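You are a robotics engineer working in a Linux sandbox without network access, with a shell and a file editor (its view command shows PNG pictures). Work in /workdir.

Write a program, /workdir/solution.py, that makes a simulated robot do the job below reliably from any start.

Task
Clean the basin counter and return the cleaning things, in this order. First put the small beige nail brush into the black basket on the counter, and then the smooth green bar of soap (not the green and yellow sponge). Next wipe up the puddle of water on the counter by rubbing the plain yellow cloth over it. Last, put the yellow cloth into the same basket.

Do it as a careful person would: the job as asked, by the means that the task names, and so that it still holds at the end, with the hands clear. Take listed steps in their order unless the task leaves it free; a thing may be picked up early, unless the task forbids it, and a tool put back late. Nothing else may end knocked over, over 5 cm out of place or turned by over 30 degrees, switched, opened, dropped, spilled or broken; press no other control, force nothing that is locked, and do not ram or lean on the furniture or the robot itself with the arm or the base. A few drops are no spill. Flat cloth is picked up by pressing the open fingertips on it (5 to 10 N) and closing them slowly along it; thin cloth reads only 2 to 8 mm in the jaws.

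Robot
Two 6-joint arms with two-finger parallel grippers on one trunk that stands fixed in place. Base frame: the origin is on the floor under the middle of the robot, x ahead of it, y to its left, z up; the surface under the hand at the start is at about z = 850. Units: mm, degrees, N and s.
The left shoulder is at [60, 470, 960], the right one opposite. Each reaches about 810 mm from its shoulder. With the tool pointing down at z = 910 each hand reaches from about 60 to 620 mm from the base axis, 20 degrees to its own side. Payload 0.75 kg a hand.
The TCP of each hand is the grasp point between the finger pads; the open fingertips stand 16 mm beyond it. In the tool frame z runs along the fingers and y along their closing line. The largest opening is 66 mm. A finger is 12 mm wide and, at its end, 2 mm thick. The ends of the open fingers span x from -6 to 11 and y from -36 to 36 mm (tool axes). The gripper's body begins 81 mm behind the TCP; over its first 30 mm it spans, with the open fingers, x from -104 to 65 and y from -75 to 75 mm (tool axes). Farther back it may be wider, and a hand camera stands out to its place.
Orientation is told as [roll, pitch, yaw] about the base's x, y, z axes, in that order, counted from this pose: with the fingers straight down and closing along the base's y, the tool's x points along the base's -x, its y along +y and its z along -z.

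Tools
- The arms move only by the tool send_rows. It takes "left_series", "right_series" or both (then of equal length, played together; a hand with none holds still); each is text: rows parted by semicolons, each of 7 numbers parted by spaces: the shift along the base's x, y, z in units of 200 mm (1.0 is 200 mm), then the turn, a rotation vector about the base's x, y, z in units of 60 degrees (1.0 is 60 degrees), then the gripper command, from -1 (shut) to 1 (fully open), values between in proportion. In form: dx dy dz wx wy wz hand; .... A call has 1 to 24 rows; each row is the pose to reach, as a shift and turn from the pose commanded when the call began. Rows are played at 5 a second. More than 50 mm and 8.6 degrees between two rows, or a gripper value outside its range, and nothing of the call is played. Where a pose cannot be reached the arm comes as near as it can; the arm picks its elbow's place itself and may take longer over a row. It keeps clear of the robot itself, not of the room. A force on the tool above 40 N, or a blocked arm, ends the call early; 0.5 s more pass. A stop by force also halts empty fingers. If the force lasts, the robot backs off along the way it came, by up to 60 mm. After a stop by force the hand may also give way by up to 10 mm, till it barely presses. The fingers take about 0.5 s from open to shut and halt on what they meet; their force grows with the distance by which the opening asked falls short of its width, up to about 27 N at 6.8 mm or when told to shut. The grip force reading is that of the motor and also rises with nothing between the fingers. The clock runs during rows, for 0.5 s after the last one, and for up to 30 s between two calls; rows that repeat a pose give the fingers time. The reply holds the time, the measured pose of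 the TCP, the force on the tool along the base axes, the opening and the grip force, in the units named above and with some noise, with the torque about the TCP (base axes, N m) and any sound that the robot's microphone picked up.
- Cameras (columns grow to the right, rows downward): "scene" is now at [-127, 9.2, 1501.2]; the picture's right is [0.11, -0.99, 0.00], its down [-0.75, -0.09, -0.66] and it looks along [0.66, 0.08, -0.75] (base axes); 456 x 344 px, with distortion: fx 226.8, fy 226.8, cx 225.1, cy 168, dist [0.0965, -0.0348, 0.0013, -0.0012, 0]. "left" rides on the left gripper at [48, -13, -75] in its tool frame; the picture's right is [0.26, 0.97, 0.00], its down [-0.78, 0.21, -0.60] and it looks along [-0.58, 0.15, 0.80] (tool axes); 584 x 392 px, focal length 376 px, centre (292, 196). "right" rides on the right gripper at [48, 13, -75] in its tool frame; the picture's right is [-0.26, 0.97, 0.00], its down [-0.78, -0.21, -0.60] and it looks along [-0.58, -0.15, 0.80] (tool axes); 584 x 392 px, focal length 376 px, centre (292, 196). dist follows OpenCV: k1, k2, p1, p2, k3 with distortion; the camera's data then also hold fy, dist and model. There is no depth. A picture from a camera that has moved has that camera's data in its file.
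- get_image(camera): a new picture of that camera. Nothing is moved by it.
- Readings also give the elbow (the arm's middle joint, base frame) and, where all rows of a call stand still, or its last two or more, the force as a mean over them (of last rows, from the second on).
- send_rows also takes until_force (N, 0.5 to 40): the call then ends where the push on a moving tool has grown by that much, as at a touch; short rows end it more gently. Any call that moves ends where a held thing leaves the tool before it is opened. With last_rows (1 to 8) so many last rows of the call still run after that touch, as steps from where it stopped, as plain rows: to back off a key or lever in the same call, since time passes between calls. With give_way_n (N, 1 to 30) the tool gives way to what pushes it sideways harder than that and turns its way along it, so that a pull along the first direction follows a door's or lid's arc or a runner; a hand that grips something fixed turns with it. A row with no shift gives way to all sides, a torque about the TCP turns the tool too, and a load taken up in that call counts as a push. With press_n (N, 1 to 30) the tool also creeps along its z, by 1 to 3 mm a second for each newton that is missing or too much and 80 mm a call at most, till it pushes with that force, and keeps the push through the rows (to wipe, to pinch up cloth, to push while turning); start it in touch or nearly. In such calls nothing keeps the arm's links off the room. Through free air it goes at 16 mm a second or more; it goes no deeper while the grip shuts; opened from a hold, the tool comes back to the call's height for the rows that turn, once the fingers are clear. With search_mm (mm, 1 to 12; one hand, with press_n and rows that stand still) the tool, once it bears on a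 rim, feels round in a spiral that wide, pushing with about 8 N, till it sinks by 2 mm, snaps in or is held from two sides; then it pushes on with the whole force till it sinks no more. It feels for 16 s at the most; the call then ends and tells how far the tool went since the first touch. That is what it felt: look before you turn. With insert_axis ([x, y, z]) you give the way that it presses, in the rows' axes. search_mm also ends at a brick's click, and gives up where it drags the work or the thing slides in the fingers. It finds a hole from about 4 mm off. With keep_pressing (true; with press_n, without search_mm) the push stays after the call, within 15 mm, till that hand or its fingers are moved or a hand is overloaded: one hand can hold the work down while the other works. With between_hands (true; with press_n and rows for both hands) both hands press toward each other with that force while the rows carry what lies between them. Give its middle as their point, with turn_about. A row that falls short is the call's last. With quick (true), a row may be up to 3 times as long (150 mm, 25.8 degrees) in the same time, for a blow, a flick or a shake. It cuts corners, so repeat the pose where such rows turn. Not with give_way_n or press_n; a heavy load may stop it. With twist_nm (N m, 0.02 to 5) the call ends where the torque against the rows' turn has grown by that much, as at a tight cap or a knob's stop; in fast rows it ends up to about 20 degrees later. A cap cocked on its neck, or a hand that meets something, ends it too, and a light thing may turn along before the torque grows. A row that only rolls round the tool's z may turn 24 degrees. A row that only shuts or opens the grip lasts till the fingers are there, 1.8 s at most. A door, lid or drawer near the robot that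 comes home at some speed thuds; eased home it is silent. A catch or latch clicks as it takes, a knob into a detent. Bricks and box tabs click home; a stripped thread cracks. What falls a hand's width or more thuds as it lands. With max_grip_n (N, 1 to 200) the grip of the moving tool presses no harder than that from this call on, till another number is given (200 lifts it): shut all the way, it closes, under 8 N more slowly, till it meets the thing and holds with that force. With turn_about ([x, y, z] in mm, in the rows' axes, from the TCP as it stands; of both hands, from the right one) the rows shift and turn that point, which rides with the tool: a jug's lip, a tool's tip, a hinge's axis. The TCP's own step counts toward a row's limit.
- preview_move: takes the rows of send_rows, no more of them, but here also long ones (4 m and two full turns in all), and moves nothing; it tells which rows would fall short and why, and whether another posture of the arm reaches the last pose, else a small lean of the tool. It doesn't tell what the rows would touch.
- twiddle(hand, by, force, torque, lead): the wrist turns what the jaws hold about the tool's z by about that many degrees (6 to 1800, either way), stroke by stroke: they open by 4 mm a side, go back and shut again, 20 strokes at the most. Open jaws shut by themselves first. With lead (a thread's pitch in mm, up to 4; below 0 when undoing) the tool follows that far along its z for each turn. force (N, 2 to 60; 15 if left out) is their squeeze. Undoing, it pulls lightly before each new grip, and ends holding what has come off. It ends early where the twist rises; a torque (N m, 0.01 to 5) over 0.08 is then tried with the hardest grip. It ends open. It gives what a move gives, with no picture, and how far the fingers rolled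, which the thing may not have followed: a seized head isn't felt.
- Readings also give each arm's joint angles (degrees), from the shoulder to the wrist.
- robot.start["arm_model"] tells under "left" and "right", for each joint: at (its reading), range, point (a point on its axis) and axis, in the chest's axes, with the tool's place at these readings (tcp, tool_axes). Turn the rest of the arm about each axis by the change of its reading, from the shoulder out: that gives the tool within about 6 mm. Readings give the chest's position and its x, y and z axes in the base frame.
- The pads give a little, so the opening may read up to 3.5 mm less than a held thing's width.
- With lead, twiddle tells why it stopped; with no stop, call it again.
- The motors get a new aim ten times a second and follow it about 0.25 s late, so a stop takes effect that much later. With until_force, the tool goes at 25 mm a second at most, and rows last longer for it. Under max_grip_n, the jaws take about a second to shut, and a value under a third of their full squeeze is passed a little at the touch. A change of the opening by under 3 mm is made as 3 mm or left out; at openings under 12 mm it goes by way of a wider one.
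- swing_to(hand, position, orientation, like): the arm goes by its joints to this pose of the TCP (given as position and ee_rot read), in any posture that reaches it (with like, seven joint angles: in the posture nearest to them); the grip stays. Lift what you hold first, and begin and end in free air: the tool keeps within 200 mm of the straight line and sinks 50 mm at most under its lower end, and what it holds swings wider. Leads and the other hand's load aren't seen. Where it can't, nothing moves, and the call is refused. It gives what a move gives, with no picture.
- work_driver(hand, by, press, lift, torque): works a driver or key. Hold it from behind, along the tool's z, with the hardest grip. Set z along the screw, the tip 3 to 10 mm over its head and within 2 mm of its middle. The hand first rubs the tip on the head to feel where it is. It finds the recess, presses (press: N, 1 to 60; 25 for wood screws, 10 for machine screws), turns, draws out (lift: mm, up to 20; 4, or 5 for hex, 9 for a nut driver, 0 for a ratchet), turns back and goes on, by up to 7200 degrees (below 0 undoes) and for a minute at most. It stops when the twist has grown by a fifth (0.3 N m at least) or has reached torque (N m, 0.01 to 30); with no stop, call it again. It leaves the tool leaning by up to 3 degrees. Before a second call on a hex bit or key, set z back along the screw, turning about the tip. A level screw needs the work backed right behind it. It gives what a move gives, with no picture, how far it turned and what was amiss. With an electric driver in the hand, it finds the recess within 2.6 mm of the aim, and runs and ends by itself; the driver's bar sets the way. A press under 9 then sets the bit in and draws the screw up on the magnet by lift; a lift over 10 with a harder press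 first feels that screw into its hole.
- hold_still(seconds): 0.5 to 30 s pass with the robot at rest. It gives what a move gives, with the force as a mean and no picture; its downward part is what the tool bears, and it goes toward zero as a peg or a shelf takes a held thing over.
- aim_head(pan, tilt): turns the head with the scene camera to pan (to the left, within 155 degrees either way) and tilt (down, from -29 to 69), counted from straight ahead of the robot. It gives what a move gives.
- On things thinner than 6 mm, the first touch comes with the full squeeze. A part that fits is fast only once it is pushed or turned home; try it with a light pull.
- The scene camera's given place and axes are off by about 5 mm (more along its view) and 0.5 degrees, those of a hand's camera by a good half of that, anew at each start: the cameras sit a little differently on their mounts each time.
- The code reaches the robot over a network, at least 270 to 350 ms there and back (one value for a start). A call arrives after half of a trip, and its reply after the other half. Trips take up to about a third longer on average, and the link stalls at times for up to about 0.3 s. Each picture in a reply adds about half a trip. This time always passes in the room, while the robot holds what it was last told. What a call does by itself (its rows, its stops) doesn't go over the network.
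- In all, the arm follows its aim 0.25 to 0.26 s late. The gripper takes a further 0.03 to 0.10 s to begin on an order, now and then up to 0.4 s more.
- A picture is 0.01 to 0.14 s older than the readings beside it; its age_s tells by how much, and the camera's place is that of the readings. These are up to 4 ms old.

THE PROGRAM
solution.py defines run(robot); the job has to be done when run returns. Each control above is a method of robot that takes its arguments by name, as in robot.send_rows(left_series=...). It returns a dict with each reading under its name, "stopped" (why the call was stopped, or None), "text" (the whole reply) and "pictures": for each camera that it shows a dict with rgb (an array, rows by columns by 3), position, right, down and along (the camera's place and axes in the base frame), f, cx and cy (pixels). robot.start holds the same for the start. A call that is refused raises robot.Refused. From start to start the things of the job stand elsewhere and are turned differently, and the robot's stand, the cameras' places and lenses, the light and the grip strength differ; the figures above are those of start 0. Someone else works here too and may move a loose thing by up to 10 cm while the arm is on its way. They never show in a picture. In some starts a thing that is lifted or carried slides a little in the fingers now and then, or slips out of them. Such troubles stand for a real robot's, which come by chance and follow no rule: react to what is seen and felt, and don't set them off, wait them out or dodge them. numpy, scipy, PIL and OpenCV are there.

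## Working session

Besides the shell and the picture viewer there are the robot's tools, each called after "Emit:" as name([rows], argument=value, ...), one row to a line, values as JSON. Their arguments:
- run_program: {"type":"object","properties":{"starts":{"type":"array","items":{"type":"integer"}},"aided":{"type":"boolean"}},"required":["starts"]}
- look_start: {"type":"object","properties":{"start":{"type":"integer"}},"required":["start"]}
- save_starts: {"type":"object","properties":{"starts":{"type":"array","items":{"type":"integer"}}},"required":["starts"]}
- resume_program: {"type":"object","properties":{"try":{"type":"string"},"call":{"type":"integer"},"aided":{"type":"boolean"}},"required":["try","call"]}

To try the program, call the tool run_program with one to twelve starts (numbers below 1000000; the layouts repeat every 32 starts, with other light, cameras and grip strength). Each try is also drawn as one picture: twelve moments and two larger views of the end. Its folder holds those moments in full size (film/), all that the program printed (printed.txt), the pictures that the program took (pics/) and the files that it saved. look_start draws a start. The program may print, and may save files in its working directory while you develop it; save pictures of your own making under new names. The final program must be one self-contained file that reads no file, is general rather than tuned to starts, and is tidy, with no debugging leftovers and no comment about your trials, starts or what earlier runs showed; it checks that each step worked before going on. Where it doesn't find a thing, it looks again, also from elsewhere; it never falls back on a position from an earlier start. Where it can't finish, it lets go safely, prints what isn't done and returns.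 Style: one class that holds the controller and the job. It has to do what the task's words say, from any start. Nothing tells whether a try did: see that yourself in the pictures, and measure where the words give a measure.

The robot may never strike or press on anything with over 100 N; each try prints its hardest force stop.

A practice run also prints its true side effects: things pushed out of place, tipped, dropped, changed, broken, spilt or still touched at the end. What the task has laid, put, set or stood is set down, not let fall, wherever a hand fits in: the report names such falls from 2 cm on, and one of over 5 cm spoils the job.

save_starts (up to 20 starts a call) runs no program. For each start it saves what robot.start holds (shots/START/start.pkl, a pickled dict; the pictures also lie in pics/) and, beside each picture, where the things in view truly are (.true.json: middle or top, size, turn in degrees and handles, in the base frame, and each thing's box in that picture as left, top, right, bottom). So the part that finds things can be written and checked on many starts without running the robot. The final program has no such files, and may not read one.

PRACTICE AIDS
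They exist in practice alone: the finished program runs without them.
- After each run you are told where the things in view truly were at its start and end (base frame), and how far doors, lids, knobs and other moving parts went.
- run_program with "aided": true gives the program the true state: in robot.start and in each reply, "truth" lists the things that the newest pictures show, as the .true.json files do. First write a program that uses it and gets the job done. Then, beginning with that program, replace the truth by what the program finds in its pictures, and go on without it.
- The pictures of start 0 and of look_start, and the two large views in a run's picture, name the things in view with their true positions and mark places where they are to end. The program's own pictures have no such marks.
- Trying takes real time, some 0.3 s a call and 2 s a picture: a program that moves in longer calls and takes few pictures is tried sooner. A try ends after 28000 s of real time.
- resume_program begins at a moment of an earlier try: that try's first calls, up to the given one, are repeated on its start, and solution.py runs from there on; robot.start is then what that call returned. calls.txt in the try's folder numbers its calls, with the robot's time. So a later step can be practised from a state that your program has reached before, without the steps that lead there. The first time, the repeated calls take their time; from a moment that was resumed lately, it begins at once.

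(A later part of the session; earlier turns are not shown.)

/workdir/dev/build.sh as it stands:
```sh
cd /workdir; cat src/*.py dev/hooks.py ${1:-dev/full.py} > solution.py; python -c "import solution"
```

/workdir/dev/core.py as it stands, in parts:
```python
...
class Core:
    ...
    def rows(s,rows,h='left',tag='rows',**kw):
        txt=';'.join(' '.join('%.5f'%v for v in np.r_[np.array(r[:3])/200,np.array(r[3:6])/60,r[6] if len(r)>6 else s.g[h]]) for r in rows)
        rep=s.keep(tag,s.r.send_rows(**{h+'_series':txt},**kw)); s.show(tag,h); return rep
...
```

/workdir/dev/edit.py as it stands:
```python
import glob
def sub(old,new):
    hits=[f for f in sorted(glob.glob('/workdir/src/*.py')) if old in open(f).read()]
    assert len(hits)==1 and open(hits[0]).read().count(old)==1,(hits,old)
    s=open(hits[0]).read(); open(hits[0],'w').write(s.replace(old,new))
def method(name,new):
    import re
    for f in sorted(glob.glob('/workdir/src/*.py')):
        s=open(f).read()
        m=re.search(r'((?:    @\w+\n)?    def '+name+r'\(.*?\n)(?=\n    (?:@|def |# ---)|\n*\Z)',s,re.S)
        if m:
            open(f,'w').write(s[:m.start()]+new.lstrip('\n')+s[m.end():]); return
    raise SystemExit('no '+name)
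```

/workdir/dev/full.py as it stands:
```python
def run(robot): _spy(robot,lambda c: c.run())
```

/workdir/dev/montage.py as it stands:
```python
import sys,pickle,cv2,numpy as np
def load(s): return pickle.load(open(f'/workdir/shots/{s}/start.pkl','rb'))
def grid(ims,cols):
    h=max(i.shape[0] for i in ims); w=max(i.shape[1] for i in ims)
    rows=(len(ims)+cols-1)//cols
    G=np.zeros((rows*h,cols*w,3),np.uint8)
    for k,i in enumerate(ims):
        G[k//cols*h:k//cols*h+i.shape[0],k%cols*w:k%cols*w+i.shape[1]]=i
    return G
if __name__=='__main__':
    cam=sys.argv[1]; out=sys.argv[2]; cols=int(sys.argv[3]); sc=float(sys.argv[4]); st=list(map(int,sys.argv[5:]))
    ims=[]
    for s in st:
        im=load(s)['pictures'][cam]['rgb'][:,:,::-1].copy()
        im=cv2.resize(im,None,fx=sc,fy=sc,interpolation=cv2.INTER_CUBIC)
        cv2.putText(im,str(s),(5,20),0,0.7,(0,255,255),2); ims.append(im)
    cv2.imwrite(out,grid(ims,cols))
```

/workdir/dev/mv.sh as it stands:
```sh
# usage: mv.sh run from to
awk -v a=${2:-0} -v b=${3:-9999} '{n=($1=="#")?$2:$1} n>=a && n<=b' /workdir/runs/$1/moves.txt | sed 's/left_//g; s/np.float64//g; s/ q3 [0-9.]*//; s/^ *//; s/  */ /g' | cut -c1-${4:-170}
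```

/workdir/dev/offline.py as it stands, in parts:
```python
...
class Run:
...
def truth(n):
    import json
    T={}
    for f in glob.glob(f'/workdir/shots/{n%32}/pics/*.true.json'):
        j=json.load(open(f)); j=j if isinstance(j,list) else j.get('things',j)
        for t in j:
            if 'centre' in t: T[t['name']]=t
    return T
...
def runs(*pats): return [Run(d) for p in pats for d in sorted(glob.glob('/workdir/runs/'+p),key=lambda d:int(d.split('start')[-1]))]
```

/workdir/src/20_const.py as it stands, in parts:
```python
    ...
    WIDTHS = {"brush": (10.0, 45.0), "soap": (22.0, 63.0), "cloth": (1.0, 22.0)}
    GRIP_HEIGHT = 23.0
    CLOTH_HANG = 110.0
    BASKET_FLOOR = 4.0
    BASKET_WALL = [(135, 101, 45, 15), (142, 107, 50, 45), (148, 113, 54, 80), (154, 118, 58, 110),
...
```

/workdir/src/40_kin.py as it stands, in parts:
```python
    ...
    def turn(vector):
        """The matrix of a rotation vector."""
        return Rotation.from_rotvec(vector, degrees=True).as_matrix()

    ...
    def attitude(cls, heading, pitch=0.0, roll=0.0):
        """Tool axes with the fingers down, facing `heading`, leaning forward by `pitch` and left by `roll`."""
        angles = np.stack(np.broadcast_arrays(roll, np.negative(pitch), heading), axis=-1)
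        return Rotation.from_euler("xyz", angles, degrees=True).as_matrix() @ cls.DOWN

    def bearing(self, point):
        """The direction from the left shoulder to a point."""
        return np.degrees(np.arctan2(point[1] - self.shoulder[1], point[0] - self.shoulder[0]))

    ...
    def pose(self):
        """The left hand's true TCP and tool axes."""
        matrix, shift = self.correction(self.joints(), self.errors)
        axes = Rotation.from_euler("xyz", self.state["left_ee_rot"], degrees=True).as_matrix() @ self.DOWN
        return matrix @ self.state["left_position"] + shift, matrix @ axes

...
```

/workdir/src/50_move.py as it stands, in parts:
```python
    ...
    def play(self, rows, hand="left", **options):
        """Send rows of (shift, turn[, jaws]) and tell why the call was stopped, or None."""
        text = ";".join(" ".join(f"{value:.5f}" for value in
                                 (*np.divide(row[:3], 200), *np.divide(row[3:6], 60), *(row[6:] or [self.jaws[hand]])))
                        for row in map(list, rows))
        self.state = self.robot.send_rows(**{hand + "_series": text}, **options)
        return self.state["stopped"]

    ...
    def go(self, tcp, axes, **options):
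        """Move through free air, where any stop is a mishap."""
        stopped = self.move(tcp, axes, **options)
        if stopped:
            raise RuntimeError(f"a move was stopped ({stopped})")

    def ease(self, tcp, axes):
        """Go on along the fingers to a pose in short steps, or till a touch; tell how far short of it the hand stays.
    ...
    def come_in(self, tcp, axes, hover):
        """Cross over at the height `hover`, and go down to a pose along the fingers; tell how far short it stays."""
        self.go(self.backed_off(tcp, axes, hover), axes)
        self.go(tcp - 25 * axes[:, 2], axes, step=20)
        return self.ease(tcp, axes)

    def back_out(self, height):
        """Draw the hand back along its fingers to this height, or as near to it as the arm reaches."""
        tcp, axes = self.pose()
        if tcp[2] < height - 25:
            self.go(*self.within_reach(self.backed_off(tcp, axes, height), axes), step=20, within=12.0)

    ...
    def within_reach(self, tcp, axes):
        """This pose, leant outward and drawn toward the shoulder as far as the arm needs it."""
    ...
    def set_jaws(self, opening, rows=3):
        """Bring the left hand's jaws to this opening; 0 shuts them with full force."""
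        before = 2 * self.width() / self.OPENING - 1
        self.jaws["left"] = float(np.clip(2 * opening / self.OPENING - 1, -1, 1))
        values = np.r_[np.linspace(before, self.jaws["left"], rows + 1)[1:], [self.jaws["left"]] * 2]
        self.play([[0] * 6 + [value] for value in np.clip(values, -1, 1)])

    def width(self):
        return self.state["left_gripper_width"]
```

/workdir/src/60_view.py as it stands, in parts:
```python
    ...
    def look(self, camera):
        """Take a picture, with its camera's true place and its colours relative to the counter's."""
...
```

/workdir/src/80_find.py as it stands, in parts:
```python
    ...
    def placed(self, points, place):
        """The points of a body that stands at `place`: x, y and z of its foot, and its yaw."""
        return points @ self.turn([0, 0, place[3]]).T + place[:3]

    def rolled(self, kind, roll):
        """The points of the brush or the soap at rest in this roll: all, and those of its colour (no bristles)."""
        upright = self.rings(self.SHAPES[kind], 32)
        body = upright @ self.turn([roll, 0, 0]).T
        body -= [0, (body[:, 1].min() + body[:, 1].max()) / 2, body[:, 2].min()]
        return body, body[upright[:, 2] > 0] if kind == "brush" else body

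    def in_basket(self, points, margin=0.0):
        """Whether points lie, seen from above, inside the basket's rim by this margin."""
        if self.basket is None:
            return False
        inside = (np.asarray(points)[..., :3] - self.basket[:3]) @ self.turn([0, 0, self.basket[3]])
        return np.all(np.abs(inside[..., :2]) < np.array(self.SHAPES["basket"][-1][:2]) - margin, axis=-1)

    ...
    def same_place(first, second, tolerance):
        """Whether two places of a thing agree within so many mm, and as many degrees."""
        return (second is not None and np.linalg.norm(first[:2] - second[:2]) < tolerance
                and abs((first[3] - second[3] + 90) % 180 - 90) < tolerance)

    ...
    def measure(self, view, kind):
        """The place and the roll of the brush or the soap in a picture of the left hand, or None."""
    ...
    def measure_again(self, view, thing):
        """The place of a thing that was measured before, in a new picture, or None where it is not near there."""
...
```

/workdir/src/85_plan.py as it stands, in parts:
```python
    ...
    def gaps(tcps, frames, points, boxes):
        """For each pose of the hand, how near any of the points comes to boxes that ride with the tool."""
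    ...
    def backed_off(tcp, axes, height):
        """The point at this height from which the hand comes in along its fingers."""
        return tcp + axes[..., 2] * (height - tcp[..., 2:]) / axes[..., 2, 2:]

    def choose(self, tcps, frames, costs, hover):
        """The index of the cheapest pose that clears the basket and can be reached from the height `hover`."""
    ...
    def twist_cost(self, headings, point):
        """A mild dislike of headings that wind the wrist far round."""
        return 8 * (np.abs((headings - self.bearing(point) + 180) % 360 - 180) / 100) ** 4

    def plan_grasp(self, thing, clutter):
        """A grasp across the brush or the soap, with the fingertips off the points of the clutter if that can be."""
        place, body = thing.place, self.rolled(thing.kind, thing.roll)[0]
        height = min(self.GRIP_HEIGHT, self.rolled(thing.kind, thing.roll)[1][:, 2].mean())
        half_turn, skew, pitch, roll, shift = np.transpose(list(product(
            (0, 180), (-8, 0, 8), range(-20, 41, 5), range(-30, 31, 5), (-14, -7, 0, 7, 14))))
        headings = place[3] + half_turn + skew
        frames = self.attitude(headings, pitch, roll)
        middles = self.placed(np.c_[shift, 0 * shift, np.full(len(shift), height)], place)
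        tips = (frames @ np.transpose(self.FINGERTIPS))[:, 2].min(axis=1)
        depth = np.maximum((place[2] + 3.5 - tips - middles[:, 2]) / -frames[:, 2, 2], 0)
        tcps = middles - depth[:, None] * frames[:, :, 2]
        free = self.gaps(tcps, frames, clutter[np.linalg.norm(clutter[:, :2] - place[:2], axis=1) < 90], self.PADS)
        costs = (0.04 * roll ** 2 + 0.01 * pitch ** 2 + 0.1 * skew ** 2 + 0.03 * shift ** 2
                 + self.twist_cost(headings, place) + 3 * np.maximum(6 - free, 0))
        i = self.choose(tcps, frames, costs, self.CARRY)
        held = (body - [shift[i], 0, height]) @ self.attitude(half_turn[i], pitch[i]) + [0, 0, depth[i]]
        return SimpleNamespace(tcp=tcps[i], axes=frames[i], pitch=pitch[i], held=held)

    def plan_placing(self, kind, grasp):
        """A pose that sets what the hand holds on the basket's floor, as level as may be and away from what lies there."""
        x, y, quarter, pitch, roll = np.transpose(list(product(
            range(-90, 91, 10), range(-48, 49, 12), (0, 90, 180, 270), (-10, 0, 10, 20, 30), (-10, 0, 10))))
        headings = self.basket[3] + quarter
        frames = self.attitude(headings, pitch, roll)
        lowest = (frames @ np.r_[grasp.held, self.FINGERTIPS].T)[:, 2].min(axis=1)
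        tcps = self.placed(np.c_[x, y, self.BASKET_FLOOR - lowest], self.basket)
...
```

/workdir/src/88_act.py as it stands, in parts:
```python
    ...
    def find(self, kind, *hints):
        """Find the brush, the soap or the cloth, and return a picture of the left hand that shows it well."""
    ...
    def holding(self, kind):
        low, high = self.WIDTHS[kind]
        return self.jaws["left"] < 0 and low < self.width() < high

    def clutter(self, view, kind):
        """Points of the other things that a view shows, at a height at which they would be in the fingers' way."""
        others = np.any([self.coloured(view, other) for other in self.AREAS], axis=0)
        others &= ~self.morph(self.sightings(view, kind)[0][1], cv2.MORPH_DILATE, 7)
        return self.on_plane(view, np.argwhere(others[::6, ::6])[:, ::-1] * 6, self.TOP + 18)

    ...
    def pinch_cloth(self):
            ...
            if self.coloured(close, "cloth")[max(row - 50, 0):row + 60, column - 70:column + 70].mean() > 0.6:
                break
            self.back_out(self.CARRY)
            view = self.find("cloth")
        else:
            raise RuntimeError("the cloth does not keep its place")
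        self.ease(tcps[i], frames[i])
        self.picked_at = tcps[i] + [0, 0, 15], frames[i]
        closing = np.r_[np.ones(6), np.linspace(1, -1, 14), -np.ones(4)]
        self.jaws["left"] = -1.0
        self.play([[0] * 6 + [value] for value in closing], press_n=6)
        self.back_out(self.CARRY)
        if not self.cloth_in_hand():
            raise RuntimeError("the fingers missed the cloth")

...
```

View /workdir/dev/m1.png

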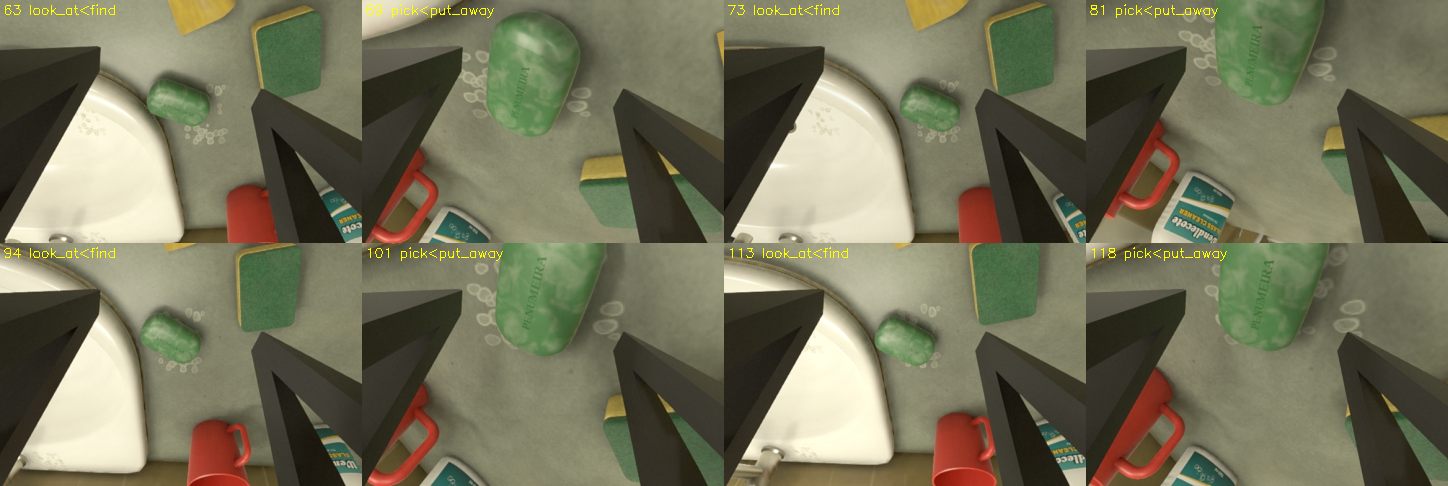

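```bash
cd /workdir && mkdir -p old && cp -r src old/src_018; sh dev/mv.sh 018_start26 79 88 130; python - <<'E'
import sys,re; sys.path.insert(0,'dev')
from offline import *
np.set_printoptions(suppress=True,precision=1,linewidth=170)
for r in runs('015_*','016_*','018_*'):
    ch=None
    for l in open(r.d+'/moves.txt'):
        w=l.split()
        if w[0]=='#' and w[2]=='chosen': ch=np.array(re.findall(r'-?\d+\.?\d*',l.split('chosen')[1])[:6],float)
        if w[1].startswith('set_jaws<pick') and (abs(ch[3])>=10 or abs(ch[4])>=20):
            i=int(w[0]); r.c.state=r.L[i-1][1]; a=r.c.pose()[0]; r.c.state=r.L[i][1]; b=r.c.pose()[0]
            print(r.n,i,'roll,pitch',ch[3],-ch[4],'z',ch[2],'before',(a-ch[:3])[2].round(1),'closing moved',b-a,'w',r.c.width())
E
```

```text
79 go<ease l 152.0 [626.6, 246.0, 931.5] [-13.6, -23.3, 56.2] F [3.4, -2.6, 5.1] w 65.8 0.1 
# 79 ease [-1. -2.8 -3. ] lag 3.7 push 3.7
80 go<ease l 153.8 [625.3, 247.9, 926.1] [-13.1, -23.4, 56.1] F [4.2, -1.8, 6.0] w 65.8 0.1 
# 80 ease [-0.1 0.6 1.7] lag 2.0 push 4.1
# 81 measure again [650.1 245.7 850. 58.4] 1.0 390
82 go<ease l 156.1 [628.2, 248.9, 913.9] [-12.2, -23.1, 55.8] F [-13.2, 5.6, 1.2] w 65.8 0.0 
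# 82 ease [ 0.7 3.3 -35.9] lag 0.0 push 5.5
83 go<ease l 157.9 [635.3, 248.4, 906.2] [-12.8, -23.2, 55.9] F [-12.9, 6.0, 2.0] w 65.8 0.1 
# 83 ease [ 0.2 -0.7 -26.2] lag 1.3 push 6.0
84 go<ease l 159.9 [640.3, 249.8, 896.6] [-13.3, -23.3, 55.8] F [5.5, -3.3, 6.0] w 65.8 0.0 
# 84 ease [ -0.2 -1.5 -15.3] lag 1.4 push 3.8
85 go<ease l 161.8 [642.0, 252.5, 883.4] [-12.3, -23.3, 55.5] F [-24.6, 11.6, -0.7] w 65.8 0.0 
# 85 ease [ 1.3 1.9 -2.2] lag 0.0 push 7.3
86 go<ease l 163.4 [645.3, 253.2, 882.5] [-12.8, -23.2, 55.9] F [-6.2, 2.3, 2.6] w 65.8 0.1 
# 86 ease [-0.6 -0. 0. ] lag 0.0 push 4.5
87 set_jaws<pick l 166.1 [650.9, 252.6, 897.3] [-15.1, -23.8, 57.1] F [4.6, -2.1, 11.3] w 32.5 32.3 
88 go<back_out l 168.1 [625.7, 247.1, 911.1] [-11.5, -23.4, 55.6] F [-19.1, 9.9, 0.3] w 0.0 25.5 stopped in row 5 (left hand): the
# 88 MISHAP a move was stopped (stopped in row 5 (left hand): the held thing left the tool; the commanded pose is now the measured
1 42 roll,pitch 5.0 -20.0 z 873.5 before -0.7 closing moved [ 0.1  1.3 -0.6] w 34.5
3 72 roll,pitch 5.0 20.0 z 875.2 before 1.4 closing moved [ 1.4 -0.4 -0.4] w 53.2
4 75 roll,pitch 5.0 20.0 z 875.2 before 1.8 closing moved [ 0.3 -0.5 -0.3] w 54.2
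5 81 roll,pitch 5.0 30.0 z 875.5 before -0.9 closing moved [ 1.3 -0.5 -0.3] w 54.2
5 118 roll,pitch 5.0 30.0 z 875.5 before 1.2 closing moved [ 0.9 -0.1 -0. ] w 54.2
5 155 roll,pitch 5.0 25.0 z 875.4 before 1.0 closing moved [ 1.4 -0.8  0.1] w 53.6
6 41 roll,pitch 5.0 20.0 z 875.2 before 0.5 closing moved [-0.3  0.8 -0.5] w 34.8
7 48 roll,pitch 10.0 15.0 z 877.6 before 0.1 closing moved [ 0.3  1.  -0.6] w 35.5
7 91 roll,pitch -15.0 40.0 z 879.5 before 0.2 closing moved [ 0.9 -0.2  0.3] w 52.6
9 54 roll,pitch 10.0 -5.0 z 875.9 before -0.5 closing moved [-1.   0.1 -2.5] w 33.7
12 72 roll,pitch -0.0 20.0 z 872.3 before 0.3 closing moved [ 0.3 -0.3 -0. ] w 53.5
13 40 roll,pitch 20.0 -5.0 z 881.3 before -0.8 closing moved [ 0.2  1.1 -0.4] w 36.8
13 73 roll,pitch -10.0 30.0 z 878.1 before 0.9 closing moved [1.1 0.  0.1] w 53.8
14 76 roll,pitch -10.0 10.0 z 877.1 before -1.7 closing moved [ 1.8 -0.6 -0. ] w 54.6
14 95 roll,pitch -10.0 5.0 z 876.4 before -2.5 closing moved [ 0.2 -0.3 -0.1] w 54.6
15 70 roll,pitch 10.0 10.0 z 877.1 before -3.5 closing moved [ 1.1 -0.5 -1. ] w 52.8
15 98 roll,pitch 10.0 -0.0 z 875.5 before -2.6 closing moved [ 0.5 -0.3 -0.2] w 53.0
16 40 roll,pitch 5.0 30.0 z 875.5 before -0.8 closing moved [-0.4 -0.1 -1.2] w 35.0
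16 72 roll,pitch -5.0 20.0 z 875.2 before -1.7 closing moved [ 0.4 -0.  -0.1] w 54.2
17 71 roll,pitch 10.0 10.0 z 877.1 before -0.6 closing moved [ 0.3 -0.3 -0.2] w 53.4
13 40 roll,pitch 20.0 -5.0 z 881.3 before -1.1 closing moved [ 0.1  0.2 -0.7] w 36.8
13 74 roll,pitch -10.0 30.0 z 878.1 before 0.4 closing moved [ 1.6 -0.6 -0. ] w 54.3
18 40 roll,pitch 10.0 -0.0 z 875.5 before -0.0 closing moved [-0.   0.4 -1.7] w 34.0
19 71 roll,pitch -10.0 5.0 z 876.4 before 0.7 closing moved [-0.2  0.1 -2.2] w 53.9
20 40 roll,pitch 25.0 -0.0 z 883.2 before 0.9 closing moved [-0.6  0.3 -1.9] w 37.4
21 40 roll,pitch 10.0 -15.0 z 876.3 before 0.7 closing moved [ 0.1  1.6 -1.2] w 35.3
21 70 roll,pitch -5.0 20.0 z 875.2 before -0.2 closing moved [-0.1  0.3 -0.5] w 53.2
23 40 roll,pitch -15.0 -5.0 z 878.7 before -0.1 closing moved [-0.5 -0.3 -1.6] w 35.6
24 39 roll,pitch 10.0 -10.0 z 876.2 before 0.4 closing moved [ 0.3  1.1 -0.5] w 34.9
24 71 roll,pitch 15.0 -10.0 z 878.9 before 1.6 closing moved [ 0.9 -0.  -0.2] w 53.4
25 72 roll,pitch 10.0 15.0 z 877.6 before -1.4 closing moved [ 0.8  0.  -0.2] w 54.8
26 87 roll,pitch -15.0 20.0 z 880.5 before 0.2 closing moved [ 5.7 -0.6 14.8] w 32.5
26 106 roll,pitch -20.0 5.0 z 881.7 before 0.3 closing moved [ 5.8 -2.8 16.4] w 26.4
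26 124 roll,pitch -20.0 10.0 z 882.3 before 1.5 closing moved [4.8 2.  7.5] w 0.0
26 143 roll,pitch -20.0 25.0 z 882.9 before -0.5 closing moved [ 8.1 10.9 10.1] w 0.0
```

```bash
cd /workdir && python - <<'E'
import sys; sys.path.insert(0,'dev')
from edit import *
method('plan_grasp','''
    def plan_grasp(self, thing, clutter):
        """A grasp across the brush or the soap, with the hand off the points of the clutter if that can be.

        A far thing needs a leaning hand. Roll lifts one fingertip, and so costs much on the rounded soap.
        """
        place, (body, solid) = thing.place, self.rolled(thing.kind, thing.roll)
        height = min(self.GRIP_HEIGHT, solid[:, 2].mean())
        half_turn, skew, pitch, roll, shift = np.transpose(list(product(
            (0, 180), range(-14, 15, 7), range(-20, 36, 5), range(-28, 29, 4), range(-14, 15, 7))))
        headings = place[3] + half_turn + skew
        frames = self.attitude(headings, pitch, roll)
        middles = self.placed(np.c_[shift, 0 * shift, np.full(len(shift), height)], place)
        tips = (frames @ np.transpose(self.FINGERTIPS))[:, 2].min(axis=1)
        depth = np.maximum((place[2] - tips - middles[:, 2]) / -frames[:, 2, 2], 0)
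        tcps = middles - depth[:, None] * frames[:, :, 2]
        near = clutter[np.linalg.norm(clutter[:, :2] - place[:2], axis=1) < 140]
        costs = ((0.12 if thing.kind == "soap" else 0.04) * roll ** 2 + 0.01 * pitch ** 2 + 0.07 * skew ** 2
                 + 0.03 * shift ** 2 + self.twist_cost(headings, place)
                 + 3 * np.maximum(6 - self.gaps(tcps, frames, near, self.PADS), 0)
                 + 5 * np.maximum(8 - self.gaps(tcps, frames, near[::3] + [0, 0, 18], self.HAND[3:]), 0))
        i = self.choose(tcps, frames, costs, self.CARRY if self.in_basket(place, -90) else place[2] + 85)
        held = (body - [shift[i], 0, height]) @ self.attitude(half_turn[i], pitch[i]) + [0, 0, depth[i]]
        return SimpleNamespace(tcp=tcps[i], axes=frames[i], pitch=pitch[i], held=held, on_ground=depth[i] > 0,
                               shallow=thing.kind == "soap" and thing.roll == 0 and abs(roll[i]) > self.SOAP_ROLL)
''')
sub('''    GRIP_HEIGHT = 23.0
''','''    GRIP_HEIGHT = 23.0
    SOAP_ROLL = 14.0
''')
sub('''        self.go(self.backed_off(tcp, axes, hover), axes)
        self.go(tcp - 25 * axes[:, 2], axes, step=20)
''','''        self.go(*self.within_reach(self.backed_off(tcp, axes, hover), axes))
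        self.go(*self.within_reach(tcp - 25 * axes[:, 2], axes), step=20)
''')
sub('''    def width(self):''','''    def press_and_shut(self, force, rows):
        """Press the open fingertips on what lies under them, and shut the jaws within so many rows."""
        self.jaws["left"] = -1.0
        self.play([[0] * 6 + [value] for value in np.r_[np.ones(6), np.linspace(1, -1, rows), -np.ones(4)]],
                  press_n=force)

    def width(self):''')
sub('''        closing = np.r_[np.ones(6), np.linspace(1, -1, 14), -np.ones(4)]
        self.jaws["left"] = -1.0
        self.play([[0] * 6 + [value] for value in closing], press_n=6)
''','''        self.press_and_shut(6, 14)
''')
method('pick','''
    def straddle(self, kind):
        """Bring the open fingers down on both sides of the brush or the soap; return the grasp."""
        view = self.find(kind)
        for tolerance in (8, 10, 14, 18):
            thing = self.measure(view, kind)
            if thing is None:
                raise RuntimeError(f"the {kind} is not where it was seen")
            grasp = self.plan_grasp(thing, self.clutter(view, kind))
            self.come_in(grasp.tcp - 50 * grasp.axes[:, 2], grasp.axes, self.CARRY)
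            place = self.measure_again(self.look("left"), thing)
            if self.same_place(thing.place, place, tolerance):
                break
            self.back_out(self.CARRY)
            view = self.find(kind, thing.place)
        else:
            raise RuntimeError(f"the {kind} does not keep its place")
        grasp.tcp = grasp.tcp + np.r_[place[:2] - thing.place[:2], 0]
        if self.ease(grasp.tcp - 2 * grasp.on_ground * grasp.axes[:, 2], grasp.axes) > 10:
            raise RuntimeError(f"the fingers met something beside the {kind}")
        return grasp

    def draw_nearer(self):
        """Slide the soap toward the shoulder between fingers that do not squeeze it."""
        self.set_jaws(2 * self.SHAPES["soap"][2][1] + 4)
        tcp, axes = self.pose()
        self.go(tcp - 40 * self.turn([0, 0, self.bearing(tcp)])[:, 0], axes, step=6, press_n=2)
        self.set_jaws(self.OPENING)
        self.back_out(self.CARRY)

    def pick(self, kind):
        """Pick up the brush or the soap and lift it; return the grasp."""
        grasp = self.straddle(kind)
        for _ in range(3):
            if grasp.shallow and not self.in_basket(grasp.tcp, -60):
                self.draw_nearer()
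                grasp = self.straddle(kind)
        self.picked_at = grasp.tcp + [0, 0, 2], grasp.axes
        if grasp.on_ground:
            self.press_and_shut(3, 8)
        else:
            self.set_jaws(0, rows=5)
        if not self.holding(kind):
            raise RuntimeError(f"the fingers missed the {kind}")
        self.back_out(self.CARRY)
        return grasp
''')
E
cat > dev/t14.py <<'E'
import sys,time,glob; sys.path.insert(0,'/workdir/dev')
from offline import *
from scipy.spatial.transform import Rotation as Ro
r=Run('runs/018_start26'); c=r.c; c.errors*=0; out=[]
def note(*a): out.append(a)
c.note=note
for n in range(32):
    T=truth(n); b=T['cleaning basket']; s=T['bar of soap']; c.basket=np.r_[b['centre'][:2],850,b['turn'] if 'turn' in b else b['yaw']]
    yaw=s['turn'] if 'turn' in s else s['yaw']; line=''
    for d in (0,30):
        p=np.r_[s['centre'][:2],850.,yaw]; p[:2]+=d*c.turn([0,0,c.bearing(p)])[:2,0]
        try: g=c.plan_grasp(NS(kind='soap',place=p,roll=0),np.zeros((0,3))); e=out[-1][2]; line+=f' r{e[0]:.0f} p{-e[1]:.0f} s{(e[2]-yaw+90)%180-90:.0f} {out[-1][6]:.0f};'
        except RuntimeError: line+=' none;'
    print(n,int(np.hypot(*(s['centre'][:2]-c.shoulder[:2]))),line,end=' || ' if n%3<2 else '\n')
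E
python -c "
import sys; sys.path.insert(0,'dev')
from offline import *
print(truth(3)['bar of soap'].keys())"; time python dev/t14.py
```

```text
dict_keys(['name', 'centre', 'size', 'yaw', 'tilt', 'foot_top_z', 'box'])
0 623  r-4 p20 s0 575; r-4 p30 s0 582; || 1 553  r0 p5 s0 571; r-4 p10 s0 573; || 2 521  r0 p-0 s0 551; r0 p5 s0 569;
3 598  r0 p20 s0 573; r4 p25 s0 577; || 4 624  r4 p20 s0 573; r4 p30 s0 578; || 5 665  r-0 p30 s0 577; r4 p35 s0 584;
6 522  r0 p-0 s0 551; r-0 p5 s0 561; || 7 622  r-4 p20 s0 580; r-4 p30 s-7 582; || 8 574  r-0 p10 s0 556; r0 p15 s0 563;
9 593  r0 p10 s0 577; r0 p20 s0 568; || 10 564  r0 p10 s0 567; r0 p20 s0 572; || 11 552  r-0 p5 s0 559; r-0 p10 s0 567;
12 624  r-0 p20 s0 568; r0 p25 s0 575; || 13 675  r-4 p35 s0 578; r-8 p35 s-7 590; || 14 583  r-4 p10 s0 579; r-4 p25 s-7 580;
15 584  r4 p10 s0 580; r4 p25 s7 580; || 16 638  r0 p20 s0 577; r0 p30 s0 576; || 17 585  r4 p15 s0 575; r4 p25 s7 580;
18 594  r0 p15 s0 566; r0 p20 s0 579; || 19 569  r-4 p5 s0 572; r-4 p20 s-7 575; || 20 572  r-0 p5 s0 576; r0 p15 s0 561;
21 590  r-4 p10 s0 576; r-4 p20 s0 580; || 22 519  r0 p-0 s0 548; r0 p5 s0 569; || 23 581  r0 p10 s0 577; r0 p20 s0 576;
24 615  r-8 p20 s-7 582; r-12 p25 s-7 591; || 25 608  r4 p20 s0 571; r4 p25 s7 583; || 26 618  r-8 p20 s-7 587; r-12 p30 s-7 593;
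27 594  r0 p15 s0 568; r-0 p20 s0 581; || 28 569  r0 p5 s0 574; r0 p10 s0 580; || 29 615  r-0 p20 s0 568; r-4 p25 s0 574;
30 651  r0 p25 s0 573; r0 p30 s0 578; || 31 534  r0 p-0 s0 563; r-4 p-0 s0 573; || 
real	0m23.669s
user	0m21.150s
sys	0m1.909s
```

```bash
cd /workdir && sh dev/build.sh && cat > dev/grasps.py <<'E'
import sys,re; sys.path.insert(0,'/workdir/dev')
from offline import *
np.set_printoptions(suppress=True,precision=1,linewidth=170)
for r in runs(*sys.argv[1:]):
    ch=None; s=f'{r.n}:'
    for l in open(r.d+'/moves.txt'):
        w=l.split()
        if w[0]=='#' and w[2]=='chosen': ch=np.array(re.findall(r'-?\d+\.?\d*',l.split('chosen')[1])[:6],float)
        if w[1].endswith('<pick') and w[1].startswith(('set_jaws','press')):
            i=int(w[0]); r.c.state=r.L[i-1][1]; a=r.c.pose()[0]; r.c.state=r.L[i][1]; b=r.c.pose()[0]; w0=r.c.width(); r.c.state=r.L[i+1][1]
            s+=f' [{i} r{ch[3]:.0f} p{-ch[4]:.0f} dz {(a-ch[:3])[2]:.1f}>{(b-ch[:3])[2]:.1f} w{w0}>{r.c.width()} Fz{r.L[i][1]["left_wrist_force"][2]:.0f}]'
    print(s)
E
```

```text
(no output)
```

Emit:
run_program(starts=[26,14,15,27,28,29,30,31], aided=true)

```text
start 26: the program ran to its end; ended at 380 s after 174 calls; force stops 0; side effects: none; picture: runs/019_start26/film.png
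truly, at the start (base frame, mm): nail brush middle [460.0, 431.0, 867.0], turned 145.0 degrees; cleaning basket top [403.0, 665.0, 854.0], turned -179.0 degrees; bar of soap middle [632.0, 234.0, 865.0], turned -120.0 degrees; yellow duster middle [417.0, 268.0, 865.0], its own corners [[361.0, 261.0, 851.0], [428.0, 270.0, 851.0], [545.0, 247.0, 852.0], [392.0, 368.0, 852.0]], 42% lying open; cleaning basket middle [403.0, 665.0, 923.0], turned -179.0 degrees; checked cloth middle [538.0, 653.0, 871.0], its own corners [[468.0, 555.0, 868.0], [481.0, 763.0, 855.0], [516.0, 745.0, 859.0], [493.0, 548.0, 904.0]], 44% lying open; sponge middle [580.0, 370.0, 866.0]
truly, at the end (base frame, mm): nail brush middle [351.0, 654.0, 871.0], turned -88.0 degrees; bar of soap middle [421.0, 678.0, 869.0], turned -179.0 degrees; yellow duster middle [391.0, 664.0, 895.0], its own corners [[337.0, 619.0, 889.0], [380.0, 676.0, 855.0], [434.0, 639.0, 855.0], [385.0, 709.0, 878.0]], 22% lying open; cleaning basket middle [403.0, 665.0, 923.0], turned -179.0 degrees; checked cloth middle [538.0, 653.0, 871.0], its own corners [[468.0, 555.0, 868.0], [481.0, 763.0, 855.0], [516.0, 745.0, 859.0], [493.0, 548.0, 904.0]], 44% lying open
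truly, parts that move: glass spray trigger turns from 0 (shut) to 20 (open) degrees: -0 at the start, -0 to -0 on the way, -0 at the end; top left drawer slides from 0 (shut) to 420 (open) mm: 0 at the start, 0 to 0 on the way, 0 at the end; fan switch turns from 8 (shut) to -8 (open) degrees: 8 at the start, 8 to 8 on the way, 8 at the end; basin tap turns from 0 (shut) to 90 (open) degrees: 0 at the start, 0 to 0 on the way, 0 at the end; mirror light switch turns from 8 (shut) to -8 (open) degrees: -8 at the start, -8 to -8 on the way, -8 at the end; left cupboard door turns from 0 (shut) to 100 (open) degrees: 0 at the start, 0 to 0 on the way, 0 at the end
Mishap: a move was stopped (stopped in row 14 (left hand): the held thing left the tool; the commanded pose is now the measured one).
All done.

start 14: the program ran to its end; ended at 405 s after 178 calls; force stops 0; side effects: none; picture: runs/019_start14/film.png
truly, at the start (base frame, mm): nail brush middle [465.0, 429.0, 867.0], turned 95.0 degrees; bar of soap middle [597.0, 243.0, 865.0], turned -129.0 degrees; yellow duster middle [417.0, 268.0, 865.0], its own corners [[361.0, 261.0, 851.0], [428.0, 270.0, 851.0], [545.0, 247.0, 852.0], [392.0, 368.0, 852.0]], 42% lying open; cleaning basket middle [465.0, 713.0, 923.0], turned 173.0 degrees; sponge middle [580.0, 370.0, 866.0]
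truly, at the end (base frame, mm): nail brush middle [413.0, 695.0, 871.0], turned -97.0 degrees; bar of soap middle [487.0, 694.0, 869.0], turned 173.0 degrees; yellow duster middle [445.0, 692.0, 892.0], its own corners [[389.0, 686.0, 884.0], [426.0, 749.0, 889.0], [482.0, 672.0, 880.0], [454.0, 744.0, 855.0]], 25% lying open; cleaning basket middle [465.0, 713.0, 923.0], turned 173.0 degrees; checked cloth middle [596.0, 683.0, 871.0], its own corners [[515.0, 596.0, 867.0], [554.0, 799.0, 855.0], [588.0, 776.0, 859.0], [538.0, 585.0, 904.0]], 44% lying open
truly, parts that move: top left drawer slides from 0 (shut) to 420 (open) mm: 0 at the start, 0 to 0 on the way, 0 at the end; fan switch turns from 8 (shut) to -8 (open) degrees: 8 at the start, 8 to 8 on the way, 8 at the end; mirror light switch turns from 8 (shut) to -8 (open) degrees: -8 at the start, -8 to -8 on the way, -8 at the end; left cupboard door turns from 0 (shut) to 100 (open) degrees: 0 at the start, 0 to 0 on the way, 0 at the end
Mishap: a move was stopped (stopped in row 9 (left hand): the held thing left the tool; the commanded pose is now the measured one).
All done.

start 15: the program ran to its end; ended at 326 s after 151 calls; force stops 0; side effects: none; picture: runs/019_start15/film.png
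truly, at the start (base frame, mm): nail brush middle [239.0, 493.0, 867.0], turned 160.0 degrees; cleaning basket top [443.0, 671.0, 854.0], turned 89.0 degrees; bar of soap middle [634.0, 359.0, 865.0], turned 96.0 degrees; yellow duster middle [367.0, 318.0, 865.0], its own corners [[311.0, 311.0, 851.0], [378.0, 320.0, 851.0], [495.0, 297.0, 852.0], [342.0, 418.0, 852.0]], 42% lying open; cleaning basket middle [443.0, 671.0, 923.0], turned 89.0 degrees; checked cloth middle [427.0, 537.0, 870.0], its own corners [[332.0, 610.0, 865.0], [538.0, 591.0, 855.0], [518.0, 557.0, 858.0], [323.0, 585.0, 904.0]], 45% lying open; sponge middle [530.0, 420.0, 866.0]
truly, at the end (base frame, mm): nail brush middle [431.0, 720.0, 871.0], turned 179.0 degrees; bar of soap middle [441.0, 650.0, 869.0], turned 178.0 degrees; yellow duster middle [444.0, 658.0, 885.0], its own corners [[419.0, 617.0, 865.0], [446.0, 665.0, 894.0], [475.0, 705.0, 883.0], [358.0, 693.0, 855.0]], 32% lying open; cleaning basket middle [443.0, 671.0, 923.0], turned 89.0 degrees; checked cloth middle [427.0, 537.0, 870.0], its own corners [[332.0, 610.0, 865.0], [538.0, 591.0, 855.0], [518.0, 557.0, 858.0], [323.0, 585.0, 904.0]], 45% lying open; sponge middle [530.0, 420.0, 866.0]
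truly, parts that move: glass spray trigger turns from 0 (shut) to 20 (open) degrees: -0 at the start, -0 to -0 on the way, -0 at the end; top left drawer slides from 0 (shut) to 420 (open) mm: 0 at the start, 0 to 0 on the way, 0 at the end; fan switch turns from 8 (shut) to -8 (open) degrees: 8 at the start, 8 to 8 on the way, 8 at the end; mirror light switch turns from 8 (shut) to -8 (open) degrees: -8 at the start, -8 to -8 on the way, -8 at the end; room light switch turns from 8 (shut) to -8 (open) degrees: -8 at the start, -8 to -8 on the way, -8 at the end; washer water valve turns from 0 (shut) to 90 (open) degrees: -0 at the start, -0 to -0 on the way, -0 at the end; left cupboard door turns from 0 (shut) to 100 (open) degrees: 0 at the start, 0 to 0 on the way, 0 at the end
All done.

start 27: the program ran to its end; ended at 346 s after 157 calls; force stops 0; side effects: none; picture: runs/019_start27/film.png
truly, at the start (base frame, mm): nail brush middle [315.0, 417.0, 867.0], turned -166.0 degrees; bar of soap middle [611.0, 248.0, 865.0], turned 117.0 degrees; yellow duster middle [367.0, 268.0, 865.0], its own corners [[311.0, 261.0, 851.0], [378.0, 270.0, 851.0], [495.0, 247.0, 852.0], [342.0, 368.0, 852.0]], 42% lying open; cleaning basket middle [436.0, 662.0, 923.0], turned -156.0 degrees; sponge middle [530.0, 370.0, 866.0]
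truly, at the end (base frame, mm): nail brush middle [381.0, 622.0, 871.0], turned -162.0 degrees; cleaning basket top [438.0, 663.0, 854.0], turned -156.0 degrees; bar of soap middle [445.0, 690.0, 869.0], turned -68.0 degrees; yellow duster middle [449.0, 662.0, 884.0], its own corners [[428.0, 615.0, 856.0], [440.0, 700.0, 885.0], [457.0, 703.0, 887.0], [388.0, 668.0, 861.0]], 24% lying open; cleaning basket middle [438.0, 663.0, 923.0], turned -156.0 degrees; checked cloth middle [566.0, 705.0, 871.0], its own corners [[540.0, 588.0, 866.0], [470.0, 783.0, 855.0], [510.0, 779.0, 858.0], [566.0, 591.0, 903.0]], 44% lying open; sponge middle [530.0, 370.0, 866.0]
truly, parts that move: top left drawer slides from 0 (shut) to 420 (open) mm: 0 at the start, 0 to 0 on the way, 0 at the end; glass spray trigger turns from 0 (shut) to 20 (open) degrees: -0 at the start, -0 to -0 on the way, -0 at the end; fan switch turns from 8 (shut) to -8 (open) degrees: 8 at the start, 8 to 8 on the way, 8 at the end; mirror light switch turns from 8 (shut) to -8 (open) degrees: -8 at the start, -8 to -8 on the way, -8 at the end; room light switch turns from 8 (shut) to -8 (open) degrees: -8 at the start, -8 to -8 on the way, -8 at the end; basin tap turns from 0 (shut) to 90 (open) degrees: 0 at the start, 0 to 0 on the way, 0 at the end; washer water valve turns from 0 (shut) to 90 (open) degrees: -0 at the start, -0 to -0 on the way, -0 at the end; left cupboard door turns from 0 (shut) to 100 (open) degrees: 0 at the start, 0 to 0 on the way, 0 at the end
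All done.

start 28: the program ran to its end; ended at 336 s after 157 calls; force stops 0; side effects: none; picture: runs/019_start28/film.png
truly, at the start (base frame, mm): nail brush middle [417.0, 392.0, 867.0], turned 82.0 degrees; cleaning basket top [426.0, 639.0, 854.0], turned 179.0 degrees; bar of soap middle [596.0, 277.0, 865.0], turned 171.0 degrees; yellow duster middle [416.0, 268.0, 866.0], its own corners [[361.0, 261.0, 851.0], [428.0, 270.0, 851.0], [545.0, 247.0, 852.0], [389.0, 350.0, 880.0]], 41% lying open; cleaning basket middle [426.0, 639.0, 923.0], turned 179.0 degrees; sponge middle [580.0, 370.0, 866.0]
truly, at the end (base frame, mm): nail brush middle [372.0, 615.0, 871.0], turned -93.0 degrees; bar of soap middle [443.0, 650.0, 869.0], turned 179.0 degrees; yellow duster middle [418.0, 621.0, 886.0], its own corners [[393.0, 616.0, 862.0], [403.0, 643.0, 885.0], [423.0, 597.0, 855.0], [413.0, 688.0, 876.0]], 23% lying open; cleaning basket middle [425.0, 639.0, 923.0], turned 179.0 degrees; checked cloth middle [560.0, 622.0, 871.0], its own corners [[487.0, 527.0, 867.0], [507.0, 734.0, 855.0], [542.0, 715.0, 859.0], [512.0, 518.0, 904.0]], 43% lying open
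truly, parts that move: glass spray trigger turns from 0 (shut) to 20 (open) degrees: -0 at the start, -0 to -0 on the way, -0 at the end; top left drawer slides from 0 (shut) to 420 (open) mm: 0 at the start, 0 to 0 on the way, 0 at the end; fan switch turns from 8 (shut) to -8 (open) degrees: 8 at the start, 8 to 8 on the way, 8 at the end; mirror light switch turns from 8 (shut) to -8 (open) degrees: -8 at the start, -8 to -8 on the way, -8 at the end; room light switch turns from 8 (shut) to -8 (open) degrees: -8 at the start, -8 to -8 on the way, -8 at the end; left cupboard door turns from 0 (shut) to 100 (open) degrees: 0 at the start, 0 to 0 on the way, 0 at the end
All done.

start 29: the program ran to its end; ended at 88 s after 55 calls; force stops 0; side effects: none; picture: runs/019_start29/film.png
truly, at the start (base frame, mm): nail brush middle [421.0, 413.0, 867.0], turned 169.0 degrees; bar of soap middle [628.0, 232.0, 865.0], turned 11.0 degrees; yellow duster middle [417.0, 268.0, 865.0], its own corners [[361.0, 261.0, 851.0], [428.0, 270.0, 851.0], [545.0, 247.0, 852.0], [392.0, 368.0, 852.0]], 42% lying open; cleaning basket middle [442.0, 618.0, 923.0], turned 0.0 degrees; sponge middle [580.0, 370.0, 866.0]; checked cloth middle [308.0, 632.0, 870.0], its own corners [[379.0, 728.0, 866.0], [364.0, 521.0, 855.0], [328.0, 540.0, 858.0], [354.0, 737.0, 904.0]], 44% lying open
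truly, at the end (base frame, mm): nail brush middle [426.0, 471.0, 867.0], turned 168.0 degrees; bar of soap middle [628.0, 232.0, 865.0], turned 11.0 degrees; yellow duster middle [417.0, 268.0, 865.0], its own corners [[361.0, 261.0, 851.0], [428.0, 270.0, 851.0], [545.0, 247.0, 852.0], [392.0, 368.0, 852.0]], 42% lying open; cleaning basket middle [442.0, 618.0, 923.0], turned 0.0 degrees; checked cloth middle [308.0, 632.0, 870.0], its own corners [[379.0, 728.0, 866.0], [364.0, 521.0, 855.0], [328.0, 540.0, 858.0], [354.0, 737.0, 904.0]], 44% lying open; sponge middle [580.0, 370.0, 866.0]; top left drawer middle [474.0, 553.0, 666.0], slid to 0.0 (shut 0.0, open 420.0)
truly, parts that move: glass spray trigger turns from 0 (shut) to 20 (open) degrees: -0 at the start, -0 to -0 on the way, -0 at the end; top left drawer slides from 0 (shut) to 420 (open) mm: 0 at the start, 0 to 0 on the way, 0 at the end
Mishap: the hand has no room or reach there.
Mishap: the hand has no room or reach there.
Mishap: the hand has no room or reach there.
Mishap: the hand has no room or reach there.
Mishap: the hand has no room or reach there.
Not done: put the nail brush into the basket; put the soap into the basket; wipe up the puddle; put the cloth into the basket.

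start 30: the program ran to its end; ended at 344 s after 155 calls; force stops 0; side effects: none; picture: runs/019_start30/film.png
truly, at the start (base frame, mm): nail brush middle [306.0, 390.0, 867.0], turned 134.0 degrees; bar of soap middle [679.0, 267.0, 865.0], turned -13.0 degrees; yellow duster middle [417.0, 268.0, 865.0], its own corners [[361.0, 261.0, 851.0], [428.0, 270.0, 851.0], [545.0, 247.0, 852.0], [392.0, 368.0, 852.0]], 42% lying open; cleaning basket middle [493.0, 641.0, 923.0], turned 162.0 degrees; sponge middle [580.0, 370.0, 866.0]
truly, at the end (base frame, mm): nail brush middle [439.0, 632.0, 871.0], turned -109.0 degrees; cleaning basket top [493.0, 641.0, 854.0], turned 162.0 degrees; bar of soap middle [514.0, 625.0, 869.0], turned 68.0 degrees; yellow duster middle [483.0, 628.0, 887.0], its own corners [[410.0, 598.0, 889.0], [471.0, 672.0, 859.0], [508.0, 614.0, 885.0], [464.0, 669.0, 863.0]], 27% lying open; cleaning basket middle [493.0, 641.0, 923.0], turned 162.0 degrees; checked cloth middle [616.0, 586.0, 871.0], its own corners [[520.0, 516.0, 867.0], [597.0, 708.0, 855.0], [627.0, 679.0, 859.0], [540.0, 501.0, 904.0]], 44% lying open; sponge middle [580.0, 370.0, 866.0]
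truly, parts that move: glass spray trigger turns from 0 (shut) to 20 (open) degrees: -0 at the start, -0 to -0 on the way, -0 at the end; top left drawer slides from 0 (shut) to 420 (open) mm: 0 at the start, 0 to 0 on the way, 0 at the end; fan switch turns from 8 (shut) to -8 (open) degrees: 8 at the start, 8 to 8 on the way, 8 at the end; mirror light switch turns from 8 (shut) to -8 (open) degrees: -8 at the start, -8 to -8 on the way, -8 at the end; room light switch turns from 8 (shut) to -8 (open) degrees: -8 at the start, -8 to -8 on the way, -8 at the end; basin tap turns from 0 (shut) to 90 (open) degrees: 0 at the start, 0 to 0 on the way, 0 at the end; washer water valve turns from 0 (shut) to 90 (open) degrees: -0 at the start, -0 to -0 on the way, -0 at the end; left cupboard door turns from 0 (shut) to 100 (open) degrees: 0 at the start, 0 to 0 on the way, 0 at the end
All done.

start 31: the program ran to its end; ended at 382 s after 168 calls; force stops 0; side effects: none; picture: runs/019_start31/film.png
truly, at the start (base frame, mm): nail brush middle [236.0, 422.0, 867.0], turned 76.0 degrees; cleaning basket top [449.0, 683.0, 854.0], turned -24.0 degrees; bar of soap middle [552.0, 261.0, 865.0], turned 56.0 degrees; yellow duster middle [367.0, 268.0, 865.0], its own corners [[311.0, 261.0, 851.0], [378.0, 270.0, 851.0], [495.0, 247.0, 852.0], [342.0, 368.0, 852.0]], 42% lying open; cleaning basket middle [449.0, 683.0, 923.0], turned -24.0 degrees; sponge middle [530.0, 370.0, 866.0]; checked cloth middle [332.0, 750.0, 870.0], its own corners [[436.0, 810.0, 870.0], [339.0, 626.0, 855.0], [313.0, 659.0, 857.0], [416.0, 827.0, 905.0]], 44% lying open
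truly, at the end (base frame, mm): nail brush middle [511.0, 653.0, 871.0], turned 70.0 degrees; yellow duster middle [443.0, 683.0, 885.0], its own corners [[500.0, 639.0, 889.0], [421.0, 702.0, 883.0], [466.0, 642.0, 856.0], [390.0, 612.0, 855.0]], 26% lying open; cleaning basket middle [448.0, 683.0, 923.0], turned -24.0 degrees; checked cloth middle [331.0, 750.0, 870.0], its own corners [[435.0, 810.0, 870.0], [338.0, 627.0, 855.0], [312.0, 659.0, 857.0], [415.0, 827.0, 903.0]], 44% lying open; sponge middle [530.0, 370.0, 866.0]
truly, parts that move: top left drawer slides from 0 (shut) to 420 (open) mm: 0 at the start, 0 to 0 on the way, 0 at the end; washer water valve turns from 0 (shut) to 90 (open) degrees: -0 at the start, -0 to -0 on the way, -0 at the end; fan switch turns from 8 (shut) to -8 (open) degrees: 8 at the start, 8 to 8 on the way, 8 at the end; mirror light switch turns from 8 (shut) to -8 (open) degrees: -8 at the start, -8 to -8 on the way, -8 at the end; room light switch turns from 8 (shut) to -8 (open) degrees: -8 at the start, -8 to -8 on the way, -8 at the end; left cupboard door turns from 0 (shut) to 100 (open) degrees: 0 at the start, 0 to 0 on the way, 0 at the end
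All done.
```

```bash
cd /workdir && python dev/grasps.py '019_*'
```

```text
14: [40 r0 p-0 dz -0.2>-1.7 w33.3>33.3 Fz3] [76 r-4 p15 dz 0.3>-1.1 w54.0>0.0 Fz9] [94 r-4 p5 dz 1.4>-1.1 w53.2>53.2 Fz9]
15: [39 r-0 p5 dz -0.2>-0.5 w33.7>33.9 Fz10] [69 r4 p15 dz 2.9>-0.8 w52.8>52.8 Fz8]
26: [40 r0 p-0 dz -0.5>-1.8 w32.5>32.5 Fz4] [75 r-8 p25 dz 1.6>-2.1 w54.2>0.0 Fz7] [93 r-4 p5 dz 2.7>-1.3 w52.2>52.2 Fz7]
27: [40 r4 p5 dz -0.4>-0.9 w33.0>33.0 Fz5] [71 r0 p20 dz 0.2>-0.1 w53.7>53.6 Fz6]
28: [40 r0 p-0 dz -0.2>-2.9 w32.3>32.3 Fz3] [75 r0 p5 dz 3.1>0.1 w52.6>52.4 Fz7]
29:
30: [40 r0 p-0 dz -0.0>-0.6 w33.0>33.0 Fz5] [72 r0 p25 dz 3.0>-2.3 w53.0>53.0 Fz9]
31: [56 r0 p10 dz -0.1>-0.3 w33.6>32.8 Fz10] [87 r0 p-0 dz 1.2>-0.3 w53.0>53.0 Fz13]
```

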